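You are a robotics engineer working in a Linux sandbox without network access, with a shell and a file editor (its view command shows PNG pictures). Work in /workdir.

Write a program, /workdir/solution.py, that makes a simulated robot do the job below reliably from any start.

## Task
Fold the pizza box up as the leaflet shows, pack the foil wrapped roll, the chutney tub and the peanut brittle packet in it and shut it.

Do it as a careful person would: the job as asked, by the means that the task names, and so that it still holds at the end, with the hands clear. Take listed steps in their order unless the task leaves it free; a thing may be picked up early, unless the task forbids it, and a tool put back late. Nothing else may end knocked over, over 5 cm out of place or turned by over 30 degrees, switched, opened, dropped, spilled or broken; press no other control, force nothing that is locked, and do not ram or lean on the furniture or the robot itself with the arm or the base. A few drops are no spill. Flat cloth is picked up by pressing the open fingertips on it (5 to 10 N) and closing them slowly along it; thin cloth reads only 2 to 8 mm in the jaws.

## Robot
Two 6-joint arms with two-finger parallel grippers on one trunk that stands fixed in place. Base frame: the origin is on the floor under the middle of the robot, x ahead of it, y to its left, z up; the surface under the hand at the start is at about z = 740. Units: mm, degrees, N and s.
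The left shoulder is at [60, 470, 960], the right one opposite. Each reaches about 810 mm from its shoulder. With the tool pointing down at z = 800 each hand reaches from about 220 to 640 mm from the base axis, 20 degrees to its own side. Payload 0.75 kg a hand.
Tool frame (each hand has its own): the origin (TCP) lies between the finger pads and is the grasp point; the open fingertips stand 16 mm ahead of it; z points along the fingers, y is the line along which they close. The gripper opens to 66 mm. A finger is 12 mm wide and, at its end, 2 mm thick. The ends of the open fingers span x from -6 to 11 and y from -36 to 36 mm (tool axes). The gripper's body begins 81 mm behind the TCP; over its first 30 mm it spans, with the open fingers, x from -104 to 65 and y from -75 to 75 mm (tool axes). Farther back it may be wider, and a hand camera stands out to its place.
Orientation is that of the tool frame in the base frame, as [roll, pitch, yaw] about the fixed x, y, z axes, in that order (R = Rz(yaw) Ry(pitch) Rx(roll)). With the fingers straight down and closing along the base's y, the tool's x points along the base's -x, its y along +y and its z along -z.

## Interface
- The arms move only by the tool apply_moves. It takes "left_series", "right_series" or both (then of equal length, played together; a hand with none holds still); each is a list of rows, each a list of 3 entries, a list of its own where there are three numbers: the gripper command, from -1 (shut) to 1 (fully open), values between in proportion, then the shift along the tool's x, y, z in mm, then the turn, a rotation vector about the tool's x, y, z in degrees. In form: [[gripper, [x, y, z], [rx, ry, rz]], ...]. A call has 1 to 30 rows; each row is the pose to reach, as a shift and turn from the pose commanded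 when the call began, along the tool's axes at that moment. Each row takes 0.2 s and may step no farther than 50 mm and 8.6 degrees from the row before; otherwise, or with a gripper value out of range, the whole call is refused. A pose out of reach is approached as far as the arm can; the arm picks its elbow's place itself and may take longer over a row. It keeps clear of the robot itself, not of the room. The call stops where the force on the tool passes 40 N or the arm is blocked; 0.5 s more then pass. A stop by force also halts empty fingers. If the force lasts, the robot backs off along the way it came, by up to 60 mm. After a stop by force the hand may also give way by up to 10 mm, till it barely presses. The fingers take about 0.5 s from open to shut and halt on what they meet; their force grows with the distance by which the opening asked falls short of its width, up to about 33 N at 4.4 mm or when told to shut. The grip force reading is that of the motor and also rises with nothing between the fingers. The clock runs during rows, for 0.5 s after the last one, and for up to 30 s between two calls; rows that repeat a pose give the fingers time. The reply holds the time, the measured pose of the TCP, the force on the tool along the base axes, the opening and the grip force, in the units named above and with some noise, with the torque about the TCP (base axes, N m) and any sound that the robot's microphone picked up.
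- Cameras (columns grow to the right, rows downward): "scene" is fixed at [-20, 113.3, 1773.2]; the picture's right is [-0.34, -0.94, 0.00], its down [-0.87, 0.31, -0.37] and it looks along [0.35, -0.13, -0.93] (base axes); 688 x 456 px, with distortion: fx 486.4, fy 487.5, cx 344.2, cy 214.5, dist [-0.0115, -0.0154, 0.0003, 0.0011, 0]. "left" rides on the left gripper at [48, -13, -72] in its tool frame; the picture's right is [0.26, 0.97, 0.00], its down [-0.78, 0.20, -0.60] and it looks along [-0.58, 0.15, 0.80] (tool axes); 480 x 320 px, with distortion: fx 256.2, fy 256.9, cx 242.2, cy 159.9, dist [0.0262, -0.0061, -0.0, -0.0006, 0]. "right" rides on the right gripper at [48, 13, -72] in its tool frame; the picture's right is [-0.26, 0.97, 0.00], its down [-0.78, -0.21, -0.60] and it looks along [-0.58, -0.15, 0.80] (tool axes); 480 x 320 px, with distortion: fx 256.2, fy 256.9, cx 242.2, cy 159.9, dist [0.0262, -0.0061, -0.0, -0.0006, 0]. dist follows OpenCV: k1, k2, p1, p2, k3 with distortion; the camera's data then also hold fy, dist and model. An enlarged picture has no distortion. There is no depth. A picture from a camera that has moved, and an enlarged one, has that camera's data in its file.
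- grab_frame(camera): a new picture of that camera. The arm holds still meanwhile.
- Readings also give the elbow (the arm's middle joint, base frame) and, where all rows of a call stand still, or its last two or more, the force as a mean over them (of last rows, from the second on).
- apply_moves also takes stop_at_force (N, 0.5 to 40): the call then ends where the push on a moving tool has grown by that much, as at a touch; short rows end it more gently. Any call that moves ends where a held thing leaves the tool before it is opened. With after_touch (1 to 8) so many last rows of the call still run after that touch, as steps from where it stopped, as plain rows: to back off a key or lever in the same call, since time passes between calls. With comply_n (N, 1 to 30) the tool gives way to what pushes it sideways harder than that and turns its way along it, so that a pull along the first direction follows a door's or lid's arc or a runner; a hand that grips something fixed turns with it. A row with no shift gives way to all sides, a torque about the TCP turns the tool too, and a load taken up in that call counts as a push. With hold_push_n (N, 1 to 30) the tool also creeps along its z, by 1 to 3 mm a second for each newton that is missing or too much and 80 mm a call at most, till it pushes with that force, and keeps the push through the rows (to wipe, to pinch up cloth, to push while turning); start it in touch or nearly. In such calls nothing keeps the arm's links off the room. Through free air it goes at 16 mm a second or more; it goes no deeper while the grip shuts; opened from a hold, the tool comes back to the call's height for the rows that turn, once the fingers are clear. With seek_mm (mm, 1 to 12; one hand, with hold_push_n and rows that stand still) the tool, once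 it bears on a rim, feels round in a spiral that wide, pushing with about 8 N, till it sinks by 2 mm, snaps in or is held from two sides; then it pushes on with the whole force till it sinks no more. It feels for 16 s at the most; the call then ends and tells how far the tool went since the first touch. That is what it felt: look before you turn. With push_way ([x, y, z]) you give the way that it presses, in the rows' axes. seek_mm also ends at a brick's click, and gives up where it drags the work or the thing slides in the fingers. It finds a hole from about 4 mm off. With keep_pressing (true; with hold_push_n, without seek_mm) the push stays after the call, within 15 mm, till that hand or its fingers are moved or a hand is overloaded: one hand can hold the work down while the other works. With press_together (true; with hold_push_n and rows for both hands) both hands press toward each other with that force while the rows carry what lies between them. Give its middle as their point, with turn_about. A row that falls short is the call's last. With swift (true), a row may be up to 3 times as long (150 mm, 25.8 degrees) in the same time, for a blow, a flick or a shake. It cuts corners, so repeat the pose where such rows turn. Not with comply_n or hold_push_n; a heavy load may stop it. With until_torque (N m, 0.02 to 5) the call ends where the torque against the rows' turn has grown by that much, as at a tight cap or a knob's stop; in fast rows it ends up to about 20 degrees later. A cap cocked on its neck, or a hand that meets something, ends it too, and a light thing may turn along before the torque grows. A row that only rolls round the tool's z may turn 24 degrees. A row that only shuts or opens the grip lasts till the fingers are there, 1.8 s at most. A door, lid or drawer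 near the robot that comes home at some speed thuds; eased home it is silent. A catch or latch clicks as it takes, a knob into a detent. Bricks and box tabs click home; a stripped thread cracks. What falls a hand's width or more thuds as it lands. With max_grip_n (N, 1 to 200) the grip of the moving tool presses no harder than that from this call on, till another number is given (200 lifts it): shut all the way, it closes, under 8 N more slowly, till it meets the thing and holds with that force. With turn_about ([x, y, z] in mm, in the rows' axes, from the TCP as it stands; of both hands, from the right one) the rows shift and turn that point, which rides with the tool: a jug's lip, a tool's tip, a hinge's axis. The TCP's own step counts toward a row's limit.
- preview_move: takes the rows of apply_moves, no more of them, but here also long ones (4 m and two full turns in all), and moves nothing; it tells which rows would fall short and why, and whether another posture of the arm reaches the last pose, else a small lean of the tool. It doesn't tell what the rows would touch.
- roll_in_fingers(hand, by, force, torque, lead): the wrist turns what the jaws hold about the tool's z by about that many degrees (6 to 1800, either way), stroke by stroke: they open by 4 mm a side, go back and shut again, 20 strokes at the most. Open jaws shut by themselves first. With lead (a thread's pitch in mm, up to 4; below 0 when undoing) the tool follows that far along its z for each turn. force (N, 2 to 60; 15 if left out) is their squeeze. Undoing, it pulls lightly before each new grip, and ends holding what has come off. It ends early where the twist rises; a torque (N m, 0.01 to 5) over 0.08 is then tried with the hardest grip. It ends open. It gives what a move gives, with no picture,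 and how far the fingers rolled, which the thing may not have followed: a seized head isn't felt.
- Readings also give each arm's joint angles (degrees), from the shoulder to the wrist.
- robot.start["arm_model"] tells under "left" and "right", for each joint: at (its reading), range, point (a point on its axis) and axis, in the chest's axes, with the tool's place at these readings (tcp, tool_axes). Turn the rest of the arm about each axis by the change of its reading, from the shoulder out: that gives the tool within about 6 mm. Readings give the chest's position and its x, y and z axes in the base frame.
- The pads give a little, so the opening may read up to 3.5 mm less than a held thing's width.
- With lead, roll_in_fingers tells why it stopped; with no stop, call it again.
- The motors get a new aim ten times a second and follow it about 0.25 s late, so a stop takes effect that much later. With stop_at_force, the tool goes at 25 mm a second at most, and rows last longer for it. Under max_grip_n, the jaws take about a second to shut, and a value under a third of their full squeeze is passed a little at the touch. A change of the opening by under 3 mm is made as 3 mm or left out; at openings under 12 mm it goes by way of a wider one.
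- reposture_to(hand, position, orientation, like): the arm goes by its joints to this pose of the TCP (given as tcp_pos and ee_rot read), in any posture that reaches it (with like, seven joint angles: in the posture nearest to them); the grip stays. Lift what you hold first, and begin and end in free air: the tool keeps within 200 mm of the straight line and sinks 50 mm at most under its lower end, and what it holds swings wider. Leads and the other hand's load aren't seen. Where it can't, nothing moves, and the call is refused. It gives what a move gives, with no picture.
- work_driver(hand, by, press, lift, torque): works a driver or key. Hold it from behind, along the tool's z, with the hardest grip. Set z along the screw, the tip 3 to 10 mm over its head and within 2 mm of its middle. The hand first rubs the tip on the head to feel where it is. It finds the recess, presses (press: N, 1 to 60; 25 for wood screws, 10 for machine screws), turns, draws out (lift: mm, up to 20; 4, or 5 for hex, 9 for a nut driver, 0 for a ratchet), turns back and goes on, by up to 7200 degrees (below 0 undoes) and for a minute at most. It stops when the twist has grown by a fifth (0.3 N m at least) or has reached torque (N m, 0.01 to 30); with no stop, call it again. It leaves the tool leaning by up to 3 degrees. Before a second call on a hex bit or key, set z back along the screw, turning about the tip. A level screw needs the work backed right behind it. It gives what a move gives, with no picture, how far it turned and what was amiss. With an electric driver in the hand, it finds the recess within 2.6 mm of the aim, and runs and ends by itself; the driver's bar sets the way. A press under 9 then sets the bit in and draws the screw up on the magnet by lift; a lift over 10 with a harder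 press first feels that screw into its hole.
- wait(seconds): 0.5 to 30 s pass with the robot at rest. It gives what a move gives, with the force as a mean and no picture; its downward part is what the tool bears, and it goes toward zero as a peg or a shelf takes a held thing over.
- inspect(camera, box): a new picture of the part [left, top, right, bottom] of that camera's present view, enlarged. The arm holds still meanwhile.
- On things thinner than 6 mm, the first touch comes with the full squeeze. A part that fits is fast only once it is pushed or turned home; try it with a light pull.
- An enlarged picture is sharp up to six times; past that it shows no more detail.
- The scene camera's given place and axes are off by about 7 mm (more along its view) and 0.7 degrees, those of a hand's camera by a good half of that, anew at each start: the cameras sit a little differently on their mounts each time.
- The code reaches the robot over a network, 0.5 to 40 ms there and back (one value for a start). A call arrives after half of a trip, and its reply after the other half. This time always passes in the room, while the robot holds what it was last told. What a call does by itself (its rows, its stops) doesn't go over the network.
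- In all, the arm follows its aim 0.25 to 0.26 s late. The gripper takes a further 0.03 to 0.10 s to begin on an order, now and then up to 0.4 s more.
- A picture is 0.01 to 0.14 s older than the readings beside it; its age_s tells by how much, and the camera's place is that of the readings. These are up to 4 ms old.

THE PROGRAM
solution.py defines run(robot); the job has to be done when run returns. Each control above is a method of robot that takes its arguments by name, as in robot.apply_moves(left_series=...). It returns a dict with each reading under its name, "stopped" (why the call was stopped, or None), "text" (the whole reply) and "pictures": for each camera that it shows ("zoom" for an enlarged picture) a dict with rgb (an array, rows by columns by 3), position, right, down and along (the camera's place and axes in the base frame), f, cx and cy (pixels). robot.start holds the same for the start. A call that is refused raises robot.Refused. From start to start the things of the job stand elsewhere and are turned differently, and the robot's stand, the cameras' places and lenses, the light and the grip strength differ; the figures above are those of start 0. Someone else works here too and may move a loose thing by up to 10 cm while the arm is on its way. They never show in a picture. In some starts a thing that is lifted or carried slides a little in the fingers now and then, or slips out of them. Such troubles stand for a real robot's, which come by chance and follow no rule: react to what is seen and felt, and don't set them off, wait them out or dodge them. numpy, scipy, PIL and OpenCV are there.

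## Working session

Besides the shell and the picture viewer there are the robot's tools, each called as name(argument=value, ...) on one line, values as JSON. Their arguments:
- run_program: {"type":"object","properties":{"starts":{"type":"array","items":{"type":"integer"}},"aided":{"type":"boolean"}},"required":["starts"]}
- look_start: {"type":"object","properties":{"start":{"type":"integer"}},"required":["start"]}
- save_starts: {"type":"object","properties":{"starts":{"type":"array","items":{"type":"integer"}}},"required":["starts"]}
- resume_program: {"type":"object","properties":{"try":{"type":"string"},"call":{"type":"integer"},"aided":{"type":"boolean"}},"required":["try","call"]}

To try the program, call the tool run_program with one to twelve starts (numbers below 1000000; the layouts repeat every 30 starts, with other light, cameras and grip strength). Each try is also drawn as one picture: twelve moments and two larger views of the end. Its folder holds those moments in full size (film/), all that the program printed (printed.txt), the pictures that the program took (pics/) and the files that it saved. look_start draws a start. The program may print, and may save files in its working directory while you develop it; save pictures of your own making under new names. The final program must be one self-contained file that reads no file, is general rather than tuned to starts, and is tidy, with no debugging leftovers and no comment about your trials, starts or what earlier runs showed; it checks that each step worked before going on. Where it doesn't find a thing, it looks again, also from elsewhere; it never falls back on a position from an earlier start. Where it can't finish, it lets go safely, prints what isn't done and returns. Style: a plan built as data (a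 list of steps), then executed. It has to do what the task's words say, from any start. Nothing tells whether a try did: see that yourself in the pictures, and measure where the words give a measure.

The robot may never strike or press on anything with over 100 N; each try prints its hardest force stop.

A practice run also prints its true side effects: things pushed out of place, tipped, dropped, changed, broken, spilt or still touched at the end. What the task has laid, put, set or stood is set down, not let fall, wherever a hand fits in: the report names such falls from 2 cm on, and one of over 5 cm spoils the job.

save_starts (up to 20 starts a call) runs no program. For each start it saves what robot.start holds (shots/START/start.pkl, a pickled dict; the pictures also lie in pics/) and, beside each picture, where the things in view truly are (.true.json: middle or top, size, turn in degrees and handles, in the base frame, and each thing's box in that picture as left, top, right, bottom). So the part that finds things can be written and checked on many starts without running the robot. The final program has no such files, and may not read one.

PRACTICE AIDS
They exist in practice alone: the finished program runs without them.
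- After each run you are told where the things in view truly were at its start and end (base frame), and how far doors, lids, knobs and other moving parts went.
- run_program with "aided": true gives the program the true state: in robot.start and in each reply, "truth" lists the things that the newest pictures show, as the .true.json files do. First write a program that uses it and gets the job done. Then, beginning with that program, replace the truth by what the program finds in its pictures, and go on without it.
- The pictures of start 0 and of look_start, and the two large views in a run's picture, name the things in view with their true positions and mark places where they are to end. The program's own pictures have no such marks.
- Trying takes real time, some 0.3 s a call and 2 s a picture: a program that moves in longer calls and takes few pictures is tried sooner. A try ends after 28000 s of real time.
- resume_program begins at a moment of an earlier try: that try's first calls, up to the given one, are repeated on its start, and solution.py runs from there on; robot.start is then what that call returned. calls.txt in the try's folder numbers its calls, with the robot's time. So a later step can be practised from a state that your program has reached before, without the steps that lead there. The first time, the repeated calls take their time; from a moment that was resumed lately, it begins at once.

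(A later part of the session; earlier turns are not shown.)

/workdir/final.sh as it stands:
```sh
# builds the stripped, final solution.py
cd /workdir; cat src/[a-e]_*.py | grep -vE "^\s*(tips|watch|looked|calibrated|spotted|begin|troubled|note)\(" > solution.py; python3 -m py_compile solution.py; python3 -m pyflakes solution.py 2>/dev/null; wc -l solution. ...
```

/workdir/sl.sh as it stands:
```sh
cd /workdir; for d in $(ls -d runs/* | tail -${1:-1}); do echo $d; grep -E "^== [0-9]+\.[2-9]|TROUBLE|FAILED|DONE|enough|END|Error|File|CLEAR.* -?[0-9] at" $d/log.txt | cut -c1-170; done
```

run_program(starts=[108,96,29,61,106,109,110,113], aided=true)

```text
start 108: the program ran to its end; ended at 2062 s after 936 calls; force stops 1, the hardest at 40 N; side effects: none; picture: runs/115_start108/film.png
truly, at the start (base frame, mm): pizza box middle [249.0, -238.0, 741.0], turned 170.0 degrees; foil wrapped roll middle [535.0, 38.0, 752.0], turned 145.0 degrees; pizza box inside top [249.0, -240.0, 743.0], turned 170.0 degrees; chutney tub middle [449.0, -65.0, 752.0], turned -12.0 degrees; peanut brittle packet middle [262.0, 76.0, 749.0], turned -91.0 degrees; pizza box left back ear middle [335.0, -367.0, 741.0], turned to 0.0 degrees (shut 90.0, open 0.0); pizza box left side middle [354.0, -257.0, 741.0], turned to -0.0 degrees (shut 90.0, open 0.0); pizza box left lid wing middle [305.0, -474.0, 741.0], turned to 0.0 degrees (shut 90.0, open 0.0); pizza box back wall middle [229.0, -349.0, 741.0], turned to -0.0 degrees (shut 90.0, open 0.0); leaflet middle [661.0, -312.0, 873.0], turned -73.0 degrees; pizza box lid middle [211.0, -454.0, 741.0], turned to 0.0 degrees (shut 90.0, open 0.0); pizza box left front ear middle [374.0, -146.0, 741.0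], turned to -0.0 degrees (shut 90.0, open 0.0); pizza box front wall middle [269.0, -128.0, 741.0], turned to -0.0 degrees (shut 90.0, open 0.0); pan support middle [427.0, 945.0, 769.0], turned -80.0 degrees; pizza box lid flap middle [193.0, -555.0, 741.0], turned to 0.0 degrees (shut 90.0, open 0.0); pizza box wall top middle [274.0, -99.0, 741.0], turned to -0.0 degrees (shut 90.0, open 0.0)
truly, at the end (base frame, mm): pizza box middle [368.0, 47.0, 741.0], turned -179.0 degrees; pizza box wall top middle [367.0, 131.0, 792.0], turned to 90.9 degrees (shut 90.0, open 0.0); pizza box right front ear middle [315.0, 130.0, 767.0], turned to 89.6 degrees (shut 90.0, open 0.0); pizza box front wall middle [367.0, 134.0, 767.0], turned to 89.5 degrees (shut 90.0, open 0.0)
truly, parts that move: pizza box left back ear turns from 90 (shut) to 0 (open) degrees: 0 at the start, -16.7 to 144.2 on the way, 89.6 at the end; pizza box left side turns from 90 (shut) to 0 (open) degrees: -0 at the start, -0 to 142.3 on the way, 89.4 at the end; pizza box left lid wing turns from 90 (shut) to 0 (open) degrees: 0 at the start, 0 to 160.2 on the way, 94.2 at the end; pizza box back wall turns from 90 (shut) to 0 (open) degrees: -0 at the start, -1.2 to 90.5 on the way, 89.8 at the end; pizza box lid turns from 90 (shut) to 0 (open) degrees: 0 at the start, -1.4 to 92.8 on the way, 92.7 at the end; pizza box left front ear turns from 90 (shut) to 0 (open) degrees: -0 at the start, -16.7 to 145.4 on the way, 89.6 at the end; pizza box front wall turns from 90 (shut) to 0 (open) degrees: -0 at the start, -0.3 to 90.6 on the way, 89.5 at the end; pizza box lid flap turns from 90 (shut) to 0 (open) degrees: 0 at the start, 0 to 113.1 on the way, 85.7 at the end

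start 96: the program ran to its end; ended at 2032 s after 911 calls; force stops 0; side effects: none; picture: runs/115_start96/film.png
truly, at the start (base frame, mm): pizza box middle [445.0, -153.0, 741.0], turned 171.0 degrees; foil wrapped roll middle [532.0, 95.0, 752.0], turned 56.0 degrees; pizza box inside top [445.0, -154.0, 743.0], turned 171.0 degrees; chutney tub middle [352.0, 74.0, 752.0], turned -47.0 degrees; peanut brittle packet middle [390.0, 207.0, 749.0], turned -50.0 degrees; pizza box right side middle [339.0, -137.0, 741.0], turned to -0.0 degrees (shut 90.0, open 0.0); pizza box right front ear middle [356.0, -25.0, 741.0], turned to -0.0 degrees (shut 90.0, open 0.0); pizza box front wall middle [462.0, -42.0, 741.0], turned to -0.0 degrees (shut 90.0, open 0.0); pizza box right back ear middle [322.0, -247.0, 741.0], turned to 0.0 degrees (shut 90.0, open 0.0); pizza box wall top middle [466.0, -13.0, 741.0], turned to -0.0 degrees (shut 90.0, open 0.0); pizza box inner wall middle [471.0, 15.0, 741.0], turned to -0.0 degrees (shut 90.0, open 0.0); pizza box back wall middle [428.0, -264.0, 741.0], turned to -0.0 degrees (shut 90.0, open 0.0); pizza box left side middle [551.0, -169.0, 741.0], turned to -0.0 degrees (shut 90.0, open 0.0); pizza box left front ear middle [568.0, -58.0, 741.0], turned to -0.0 degrees (shut 90.0, open 0.0); pizza box right lid wing middle [316.0, -358.0, 741.0], turned to 0.0 degrees (shut 90.0, open 0.0); pizza box left back ear middle [534.0, -279.0, 741.0], turned to 0.0 degrees (shut 90.0, open 0.0)
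truly, at the end (base frame, mm): pizza box middle [371.0, 43.0, 741.0], turned 180.0 degrees; pizza box wall top middle [371.0, 127.0, 792.0], turned to 92.2 degrees (shut 90.0, open 0.0); pizza box right front ear middle [319.0, 127.0, 767.0], turned to 89.6 degrees (shut 90.0, open 0.0); pizza box front wall middle [371.0, 130.0, 767.0], turned to 89.5 degrees (shut 90.0, open 0.0)
truly, parts that move: pizza box right side turns from 90 (shut) to 0 (open) degrees: -0 at the start, -0 to 139 on the way, 89.5 at the end; pizza box right front ear turns from 90 (shut) to 0 (open) degrees: -0 at the start, -9.2 to 143.8 on the way, 89.6 at the end; pizza box front wall turns from 90 (shut) to 0 (open) degrees: -0 at the start, -0.2 to 90.6 on the way, 89.5 at the end; pizza box right back ear turns from 90 (shut) to 0 (open) degrees: 0 at the start, -9.1 to 145.8 on the way, 89.5 at the end; pizza box wall top turns from 90 (shut) to 0 (open) degrees: -0 at the start, -0.7 to 92.2 on the way, 92.2 at the end; pizza box inner wall turns from 90 (shut) to 0 (open) degrees: -0 at the start, -0 to 138.8 on the way, 88.3 at the end; pizza box back wall turns from 90 (shut) to 0 (open) degrees: -0 at the start, -1.1 to 90.5 on the way, 88.5 at the end; pizza box left side turns from 90 (shut) to 0 (open) degrees: -0 at the start, -0 to 139.9 on the way, 89.5 at the end

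start 29: the program ran to its end; ended at 1908 s after 838 calls; force stops 0; side effects: none; picture: runs/115_start29/film.png
truly, at the start (base frame, mm): pizza box middle [294.0, -30.0, 741.0], turned -149.0 degrees; foil wrapped roll middle [474.0, 162.0, 752.0], turned -54.0 degrees; pizza box inside top [295.0, -31.0, 743.0], turned -149.0 degrees; peanut brittle packet middle [353.0, 382.0, 749.0], turned -144.0 degrees; pizza box left side middle [386.0, 25.0, 741.0], turned to -0.0 degrees (shut 90.0, open 0.0); pizza box back wall middle [351.0, -127.0, 741.0], turned to -0.0 degrees (shut 90.0, open 0.0); pizza box left back ear middle [443.0, -72.0, 741.0], turned to 0.0 degrees (shut 90.0, open 0.0); pizza box front wall middle [237.0, 67.0, 741.0], turned to -0.0 degrees (shut 90.0, open 0.0); pizza box left front ear middle [329.0, 121.0, 741.0], turned to -0.0 degrees (shut 90.0, open 0.0); pizza box right side middle [201.0, -84.0, 741.0], turned to -0.0 degrees (shut 90.0, open 0.0); pizza box wall top middle [222.0, 92.0, 741.0], turned to -0.0 degrees (shut 90.0, open 0.0); pizza box right back ear middle [259.0, -181.0, 741.0], turned to 0.0 degrees (shut 90.0, open 0.0); pizza box inner wall middle [207.0, 116.0, 741.0], turned to -0.0 degrees (shut 90.0, open 0.0); pizza box lid middle [405.0, -219.0, 741.0], turned to 0.0 degrees (shut 90.0, open 0.0); pizza box left lid wing middle [490.0, -172.0, 741.0], turned to 0.0 degrees (shut 90.0, open 0.0); pizza box right lid wing middle [324.0, -271.0, 741.0], turned to 0.0 degrees (shut 90.0, open 0.0)
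truly, at the end (base frame, mm): pizza box middle [360.0, 42.0, 741.0], turned 180.0 degrees
truly, parts that move: pizza box left side turns from 90 (shut) to 0 (open) degrees: -0 at the start, -0 to 140.9 on the way, 89.7 at the end; pizza box back wall turns from 90 (shut) to 0 (open) degrees: -0 at the start, -1.1 to 90.5 on the way, 88.6 at the end; pizza box left back ear turns from 90 (shut) to 0 (open) degrees: 0 at the start, -13 to 147.1 on the way, 89.5 at the end; pizza box front wall turns from 90 (shut) to 0 (open) degrees: -0 at the start, -0.2 to 90.6 on the way, 89.5 at the end; pizza box left front ear turns from 90 (shut) to 0 (open) degrees: -0 at the start, -13 to 145.1 on the way, 89.6 at the end; pizza box right side turns from 90 (shut) to 0 (open) degrees: -0 at the start, -0 to 142.3 on the way, 89.7 at the end; pizza box wall top turns from 90 (shut) to 0 (open) degrees: -0 at the start, -0.7 to 94.8 on the way, 93.9 at the end; pizza box right back ear turns from 90 (shut) to 0 (open) degrees: 0 at the start, -17 to 147.8 on the way, 89.5 at the end

start 61: the program ran to its end; ended at 1979 s after 927 calls; force stops 1, the hardest at 40 N; side effects: none; picture: runs/115_start61/film.png
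truly, at the start (base frame, mm): pizza box middle [364.0, -181.0, 741.0], turned 177.0 degrees; foil wrapped roll middle [472.0, 162.0, 752.0], turned -88.0 degrees; pizza box inside top [364.0, -183.0, 743.0], turned 177.0 degrees; chutney tub middle [500.0, 32.0, 752.0], turned -2.0 degrees; peanut brittle packet middle [233.0, 72.0, 749.0], turned -178.0 degrees; pizza box back wall middle [358.0, -294.0, 741.0], turned to -0.0 degrees (shut 90.0, open 0.0); pizza box right side middle [257.0, -176.0, 741.0], turned to -0.0 degrees (shut 90.0, open 0.0); pizza box left side middle [471.0, -187.0, 741.0], turned to -0.0 degrees (shut 90.0, open 0.0); pizza box right back ear middle [252.0, -288.0, 741.0], turned to 0.0 degrees (shut 90.0, open 0.0); pizza box front wall middle [369.0, -69.0, 741.0], turned to -0.0 degrees (shut 90.0, open 0.0); pizza box left back ear middle [465.0, -298.0, 741.0], turned to 0.0 degrees (shut 90.0, open 0.0); pizza box wall top middle [371.0, -40.0, 741.0], turned to -0.0 degrees (shut 90.0, open 0.0); pizza box right front ear middle [262.0, -64.0, 741.0], turned to -0.0 degrees (shut 90.0, open 0.0); pizza box left front ear middle [476.0, -74.0, 741.0], turned to -0.0 degrees (shut 90.0, open 0.0); pizza box inner wall middle [372.0, -12.0, 741.0], turned to -0.0 degrees (shut 90.0, open 0.0); pizza box lid middle [353.0, -401.0, 741.0], turned to 0.0 degrees (shut 90.0, open 0.0)
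truly, at the end (base frame, mm): pizza box middle [370.0, 45.0, 741.0], turned 179.0 degrees; pizza box wall top middle [372.0, 129.0, 792.0], turned to 93.0 degrees (shut 90.0, open 0.0); pizza box front wall middle [372.0, 132.0, 767.0], turned to 89.5 degrees (shut 90.0, open 0.0)
truly, parts that move: pizza box back wall turns from 90 (shut) to 0 (open) degrees: -0 at the start, -1.2 to 90.5 on the way, 87.5 at the end; pizza box right side turns from 90 (shut) to 0 (open) degrees: -0 at the start, -0 to 140.9 on the way, 89.6 at the end; pizza box left side turns from 90 (shut) to 0 (open) degrees: -0 at the start, -0 to 140.5 on the way, 89.6 at the end; pizza box right back ear turns from 90 (shut) to 0 (open) degrees: 0 at the start, -13.1 to 146.5 on the way, 89.4 at the end; pizza box front wall turns from 90 (shut) to 0 (open) degrees: -0 at the start, -0.2 to 90.6 on the way, 89.5 at the end; pizza box left back ear turns from 90 (shut) to 0 (open) degrees: 0 at the start, -12.2 to 147 on the way, 89.4 at the end; pizza box wall top turns from 90 (shut) to 0 (open) degrees: -0 at the start, -0.2 to 93.9 on the way, 93 at the end; pizza box right front ear turns from 90 (shut) to 0 (open) degrees: -0 at the start, -13.1 to 144.6 on the way, 89.6 at the end

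start 106: the program ran to its end; ended at 1791 s after 833 calls; force stops 0; side effects: none; picture: runs/115_start106/film.png
truly, at the start (base frame, mm): pizza box middle [300.0, -158.0, 741.0], turned 169.0 degrees; foil wrapped roll middle [477.0, 59.0, 752.0], turned -162.0 degrees; pizza box inside top [299.0, -159.0, 743.0], turned 169.0 degrees; chutney tub middle [277.0, 141.0, 752.0], turned -104.0 degrees; peanut brittle packet middle [492.0, 228.0, 749.0], turned 106.0 degrees; pizza box left side middle [405.0, -178.0, 741.0], turned to -0.0 degrees (shut 90.0, open 0.0); pizza box front wall middle [321.0, -47.0, 741.0], turned to -0.0 degrees (shut 90.0, open 0.0); pizza box wall top middle [327.0, -19.0, 741.0], turned to -0.0 degrees (shut 90.0, open 0.0); pizza box left front ear middle [426.0, -68.0, 741.0], turned to -0.0 degrees (shut 90.0, open 0.0); pizza box back wall middle [278.0, -268.0, 741.0], turned to -0.0 degrees (shut 90.0, open 0.0); pizza box inner wall middle [332.0, 9.0, 741.0], turned to -0.0 degrees (shut 90.0, open 0.0); pizza box right front ear middle [216.0, -27.0, 741.0], turned to -0.0 degrees (shut 90.0, open 0.0); pizza box left back ear middle [383.0, -288.0, 741.0], turned to 0.0 degrees (shut 90.0, open 0.0); pizza box lid middle [258.0, -373.0, 741.0], turned to 0.0 degrees (shut 90.0, open 0.0); pizza box left lid wing middle [352.0, -395.0, 741.0], turned to 0.0 degrees (shut 90.0, open 0.0); leaflet middle [654.0, -193.0, 873.0], turned -90.0 degrees
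truly, at the end (base frame, mm): pizza box middle [376.0, 44.0, 741.0], turned 179.0 degrees; pizza box wall top middle [377.0, 127.0, 792.0], turned to 91.3 degrees (shut 90.0, open 0.0); pizza box front wall middle [377.0, 131.0, 767.0], turned to 89.5 degrees (shut 90.0, open 0.0)
truly, parts that move: pizza box left side turns from 90 (shut) to 0 (open) degrees: -0 at the start, -0 to 140 on the way, 89.4 at the end; pizza box front wall turns from 90 (shut) to 0 (open) degrees: -0 at the start, -0.2 to 90.6 on the way, 89.5 at the end; pizza box wall top turns from 90 (shut) to 0 (open) degrees: -0 at the start, -0.6 to 91.3 on the way, 91.3 at the end; pizza box left front ear turns from 90 (shut) to 0 (open) degrees: -0 at the start, -11.1 to 144.2 on the way, 89.6 at the end; pizza box back wall turns from 90 (shut) to 0 (open) degrees: -0 at the start, -1.2 to 90.5 on the way, 88 at the end; pizza box inner wall turns from 90 (shut) to 0 (open) degrees: -0 at the start, -0 to 144 on the way, 89.1 at the end; pizza box right front ear turns from 90 (shut) to 0 (open) degrees: -0 at the start, -9.4 to 143.3 on the way, 89.6 at the end; pizza box left back ear turns from 90 (shut) to 0 (open) degrees: 0 at the start, -11.1 to 143.4 on the way, 89.5 at the end

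start 109: the program ran to its end; ended at 1792 s after 815 calls; force stops 1, the hardest at 40 N; side effects: none; picture: runs/115_start109/film.png
truly, at the start (base frame, mm): pizza box middle [368.0, -287.0, 741.0], turned 170.0 degrees; foil wrapped roll middle [445.0, 5.0, 752.0], turned -2.0 degrees; pizza box inside top [368.0, -289.0, 743.0], turned 170.0 degrees; chutney tub middle [433.0, 195.0, 752.0], turned 159.0 degrees; peanut brittle packet middle [304.0, 11.0, 749.0], turned -35.0 degrees; pizza box back wall middle [348.0, -397.0, 741.0], turned to -0.0 degrees (shut 90.0, open 0.0); pizza box left back ear middle [454.0, -416.0, 741.0], turned to 0.0 degrees (shut 90.0, open 0.0); pizza box left side middle [473.0, -306.0, 741.0], turned to -0.0 degrees (shut 90.0, open 0.0); pizza box right back ear middle [243.0, -378.0, 741.0], turned to 0.0 degrees (shut 90.0, open 0.0); pizza box right side middle [262.0, -268.0, 741.0], turned to -0.0 degrees (shut 90.0, open 0.0); pizza box lid middle [329.0, -503.0, 741.0], turned to 0.0 degrees (shut 90.0, open 0.0); pizza box left lid wing middle [424.0, -523.0, 741.0], turned to 0.0 degrees (shut 90.0, open 0.0); pizza box front wall middle [388.0, -176.0, 741.0], turned to -0.0 degrees (shut 90.0, open 0.0); pizza box right lid wing middle [233.0, -489.0, 741.0], turned to 0.0 degrees (shut 90.0, open 0.0); pizza box inner wall middle [398.0, -120.0, 741.0], turned to -0.0 degrees (shut 90.0, open 0.0); pizza box left front ear middle [493.0, -195.0, 741.0], turned to -0.0 degrees (shut 90.0, open 0.0)
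truly, at the end (base frame, mm): pizza box middle [367.0, 48.0, 741.0], turned 180.0 degrees; pizza box wall top middle [367.0, 131.0, 792.0], turned to 93.5 degrees (shut 90.0, open 0.0); pizza box right front ear middle [315.0, 131.0, 767.0], turned to 89.6 degrees (shut 90.0, open 0.0); pizza box front wall middle [367.0, 135.0, 767.0], turned to 89.5 degrees (shut 90.0, open 0.0)
truly, parts that move: pizza box back wall turns from 90 (shut) to 0 (open) degrees: -0 at the start, -1.3 to 90.5 on the way, 87.5 at the end; pizza box left back ear turns from 90 (shut) to 0 (open) degrees: 0 at the start, -13 to 143.7 on the way, 89.6 at the end; pizza box left side turns from 90 (shut) to 0 (open) degrees: -0 at the start, -0 to 140.9 on the way, 89.6 at the end; pizza box right back ear turns from 90 (shut) to 0 (open) degrees: 0 at the start, -11.5 to 146.2 on the way, 89.6 at the end; pizza box right side turns from 90 (shut) to 0 (open) degrees: -0 at the start, -0 to 140.1 on the way, 89.6 at the end; pizza box lid turns from 90 (shut) to 0 (open) degrees: 0 at the start, -1.4 to 92.9 on the way, 92.9 at the end; pizza box left lid wing turns from 90 (shut) to 0 (open) degrees: 0 at the start, 0 to 149.8 on the way, 87.9 at the end; pizza box front wall turns from 90 (shut) to 0 (open) degrees: -0 at the start, -0.2 to 90.6 on the way, 89.5 at the end

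start 110: the program ran to its end; ended at 1697 s after 784 calls; force stops 0; side effects: none; picture: runs/115_start110/film.png
truly, at the start (base frame, mm): pizza box middle [410.0, -189.0, 741.0], turned 170.0 degrees; foil wrapped roll middle [364.0, 114.0, 752.0], turned -62.0 degrees; pizza box inside top [410.0, -191.0, 743.0], turned 170.0 degrees; chutney tub middle [270.0, 116.0, 752.0], turned -24.0 degrees; peanut brittle packet middle [470.0, 146.0, 749.0], turned 8.0 degrees; pizza box inner wall middle [440.0, -22.0, 741.0], turned to -0.0 degrees (shut 90.0, open 0.0); pizza box right front ear middle [324.0, -60.0, 741.0], turned to -0.0 degrees (shut 90.0, open 0.0); pizza box right side middle [305.0, -171.0, 741.0], turned to -0.0 degrees (shut 90.0, open 0.0); pizza box back wall middle [391.0, -300.0, 741.0], turned to -0.0 degrees (shut 90.0, open 0.0); pizza box wall top middle [435.0, -50.0, 741.0], turned to -0.0 degrees (shut 90.0, open 0.0); pizza box right back ear middle [286.0, -281.0, 741.0], turned to 0.0 degrees (shut 90.0, open 0.0); pizza box front wall middle [430.0, -78.0, 741.0], turned to -0.0 degrees (shut 90.0, open 0.0); pizza box left side middle [516.0, -208.0, 741.0], turned to -0.0 degrees (shut 90.0, open 0.0); pizza box left back ear middle [496.0, -318.0, 741.0], turned to 0.0 degrees (shut 90.0, open 0.0); pizza box lid middle [373.0, -405.0, 741.0], turned to 0.0 degrees (shut 90.0, open 0.0); pizza box right lid wing middle [277.0, -392.0, 741.0], turned to 0.0 degrees (shut 90.0, open 0.0)
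truly, at the end (base frame, mm): pizza box middle [377.0, 43.0, 741.0], turned 180.0 degrees; pizza box wall top middle [377.0, 127.0, 792.0], turned to 93.2 degrees (shut 90.0, open 0.0); pizza box right front ear middle [325.0, 127.0, 767.0], turned to 89.6 degrees (shut 90.0, open 0.0); pizza box front wall middle [377.0, 130.0, 767.0], turned to 89.5 degrees (shut 90.0, open 0.0)
truly, parts that move: pizza box inner wall turns from 90 (shut) to 0 (open) degrees: -0 at the start, -0 to 141.1 on the way, 87.3 at the end; pizza box right front ear turns from 90 (shut) to 0 (open) degrees: -0 at the start, -15.8 to 144.3 on the way, 89.6 at the end; pizza box right side turns from 90 (shut) to 0 (open) degrees: -0 at the start, -0 to 142 on the way, 89.6 at the end; pizza box back wall turns from 90 (shut) to 0 (open) degrees: -0 at the start, -1.6 to 90.5 on the way, 87.5 at the end; pizza box wall top turns from 90 (shut) to 0 (open) degrees: -0 at the start, -0.6 to 93.9 on the way, 93.2 at the end; pizza box right back ear turns from 90 (shut) to 0 (open) degrees: 0 at the start, -15.8 to 145.9 on the way, 89.5 at the end; pizza box front wall turns from 90 (shut) to 0 (open) degrees: -0 at the start, -0.2 to 90.6 on the way, 89.5 at the end; pizza box left side turns from 90 (shut) to 0 (open) degrees: -0 at the start, -0 to 143.2 on the way, 89.6 at the end

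start 113: the program ran to its end; ended at 1624 s after 743 calls; force stops 0; side effects: none; picture: runs/115_start113/film.png
truly, at the start (base frame, mm): pizza box middle [290.0, -130.0, 741.0], turned -175.0 degrees; foil wrapped roll middle [568.0, 60.0, 752.0], turned -70.0 degrees; pizza box inside top [290.0, -131.0, 743.0], turned -175.0 degrees; chutney tub middle [457.0, 94.0, 752.0], turned -70.0 degrees; peanut brittle packet middle [312.0, 272.0, 749.0], turned -179.0 degrees; pizza box left side middle [397.0, -120.0, 741.0], turned to -0.0 degrees (shut 90.0, open 0.0); pizza box back wall middle [300.0, -242.0, 741.0], turned to -0.0 degrees (shut 90.0, open 0.0); pizza box left back ear middle [407.0, -231.0, 741.0], turned to 0.0 degrees (shut 90.0, open 0.0); pizza box front wall middle [280.0, -18.0, 741.0], turned to -0.0 degrees (shut 90.0, open 0.0); pizza box left front ear middle [387.0, -8.0, 741.0], turned to -0.0 degrees (shut 90.0, open 0.0); pizza box right side middle [183.0, -139.0, 741.0], turned to -0.0 degrees (shut 90.0, open 0.0); pizza box wall top middle [277.0, 11.0, 741.0], turned to -0.0 degrees (shut 90.0, open 0.0); pizza box right back ear middle [194.0, -251.0, 741.0], turned to 0.0 degrees (shut 90.0, open 0.0); pizza box inner wall middle [275.0, 39.0, 741.0], turned to -0.0 degrees (shut 90.0, open 0.0); pizza box right front ear middle [173.0, -27.0, 741.0], turned to -0.0 degrees (shut 90.0, open 0.0); pizza box lid middle [310.0, -348.0, 741.0], turned to 0.0 degrees (shut 90.0, open 0.0)
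truly, at the end (base frame, mm): pizza box middle [376.0, 49.0, 741.0], turned -179.0 degrees; pizza box wall top middle [375.0, 132.0, 792.0], turned to 93.1 degrees (shut 90.0, open 0.0); pizza box right front ear middle [323.0, 132.0, 767.0], turned to 89.6 degrees (shut 90.0, open 0.0); pizza box front wall middle [375.0, 135.0, 767.0], turned to 89.5 degrees (shut 90.0, open 0.0)
truly, parts that move: pizza box left side turns from 90 (shut) to 0 (open) degrees: -0 at the start, -0 to 140.8 on the way, 89.6 at the end; pizza box back wall turns from 90 (shut) to 0 (open) degrees: -0 at the start, -1.1 to 90.5 on the way, 87.7 at the end; pizza box left back ear turns from 90 (shut) to 0 (open) degrees: 0 at the start, -12.8 to 147 on the way, 89.4 at the end; pizza box front wall turns from 90 (shut) to 0 (open) degrees: -0 at the start, -0.2 to 90.6 on the way, 89.5 at the end; pizza box left front ear turns from 90 (shut) to 0 (open) degrees: -0 at the start, -12.8 to 143.4 on the way, 89.6 at the end; pizza box right side turns from 90 (shut) to 0 (open) degrees: -0 at the start, -0 to 142.4 on the way, 89.6 at the end; pizza box wall top turns from 90 (shut) to 0 (open) degrees: -0 at the start, -0.5 to 93.1 on the way, 93.1 at the end; pizza box right back ear turns from 90 (shut) to 0 (open) degrees: 0 at the start, -17 to 147.9 on the way, 89.4 at the end
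```

```bash
cd /workdir && sh sl.sh 8; for n in 108 61 109; do echo $n; grep -B6 -A2 "^STOP.*force" runs/115_start$n/log.txt | cut -c1-150; done
```

```text
runs/115_start106
DONE call 833
END sim 1791.0 real 954 cpu 36
runs/115_start108
TROUBLE 112 stopped in row 18 (right hand): the force on the tool passed its limit at 40 N (the readings are from after the stop)
== 5.2 slide the blank into place (call 115, 212s)
DONE call 936
END sim 2062.3 real 1063 cpu 40
runs/115_start109
TROUBLE 84 stopped in row 18 (right hand): the force on the tool passed its limit at 40 N (the readings are from after the stop)
== 5.2 slide the blank into place (call 87, 163s)
DONE call 815
END sim 1791.7 real 969 cpu 37
runs/115_start110
DONE call 784
END sim 1696.9 real 928 cpu 35
runs/115_start113
DONE call 743
END sim 1624.0 real 895 cpu 35
runs/115_start29
DONE call 838
END sim 1907.7 real 1032 cpu 36
runs/115_start61
TROUBLE 85 stopped in row 8 (left hand): the held thing left the tool
== 4.2 put the peanut brittle packet out of the way (call 89, 160s)
TROUBLE 231 stopped in row 17 (right hand): the force on the tool passed its limit at 40 N (the readings are from after the stop)
== 8.2 fold the near side up (call 235, 461s)
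DONE call 927
END sim 1978.7 real 1035 cpu 39
runs/115_start96
TROUBLE 36 stopped in row 4 (left hand): the held thing left the tool
== 2.2 put the foil wrapped roll out of the way (call 39, 76s)
DONE call 911
END sim 2031.5 real 1048 cpu 38
108
94 lowered l -76,306,7 -16,316,7 e -3,0,1 w 60.9 0.0 | 
97 took l -62,307,7 -23,314,7 e 1,-1,1 w 39.7 6.9 | 
99 down l -68,469,7 -60,430,7 e 0,1,2 w 39.7 7.2 | 
107 spot p 272,212 d2,-1,-0 true 266,217,749
== 5.1 slide the blank into place (call 108, 190s)
111 pin r 76,0,4 10,-1,4 e -2,-1,-2 w 66.1 0.1 | 249,-239,741 -10 t0 
STOP 112 stopped in row 18 (right hand): the force on the tool passed its limit at 40 N (the readings are from after th
TROUBLE 112 stopped in row 18 (right hand): the force on the tool passed its limit at 40 N (the readings are from after the stop)
115 look 100 261,-217,-9 e2,-3,-1
61
206 25 54.0 r -122,0,21 -80,0,1 e -4,0,-3 w 45.9 0.0 | 380,-86,741 -2 t0 ns=10 
213 look 99/99 386,-84,-2 e1,3,-0 ns=9
218 grip 58.5 r -131,-2,-2 -75,-2,1 e -1,-2,-2 w 56.1 9.2 | 385,-87,741 -2 t0 
219 32 53.5 r -119,-1,27 -78,-1,2 e -3,-1,-2 w 48.0 3.1 | 389,-87,741 -3 t0 ns=40 
226 look 99/99 395,-83,-3 e1,3,0 ns=16
230 pin r 30,0,2 -36,-1,2 e -3,-1,-4 w 66.0 0.0 | 394,-86,741 -3 t0 ns=17 
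STOP 231 stopped in row 17 (right hand): the force on the tool passed its limit at 40 N (the readings are from after th
TROUBLE 231 stopped in row 17 (right hand): the force on the tool passed its limit at 40 N (the readings are from after the stop)
235 look 99 381,-82,-1 e2,3,-0
109
68 spot p 309,9 d-1,0,-3 true 304,11,749
70 lowered l -130,253,5 -100,309,5 e -1,1,-1 w 63.1 0.1 | 
71 took l -125,263,4 -106,299,4 e -1,1,-2 w 40.1 6.2 | 
74 down l 89,503,9 81,542,9 e 4,-1,4 w 40.1 6.3 | 
== 5.1 slide the blank into place (call 80, 142s)
83 pin r 30,-2,3 -36,-2,3 e -3,-2,-3 w 66.0 0.2 | 
STOP 84 stopped in row 18 (right hand): the force on the tool passed its limit at 40 N (the readings are from after th
TROUBLE 84 stopped in row 18 (right hand): the force on the tool passed its limit at 40 N (the readings are from after the stop)
87 look 100 369,-257,-10 e2,-1,-1
```

```bash
cd /workdir && sh final.sh && cp solution.py bak/final116.py && cp -r src bak/src116 && awk 'length>120' solution.py | wc -l && grep -nE "tips\(|watch\(|note\(|pickle|open\(" solution.py | head
```

```text
1936 solution.py
0
```

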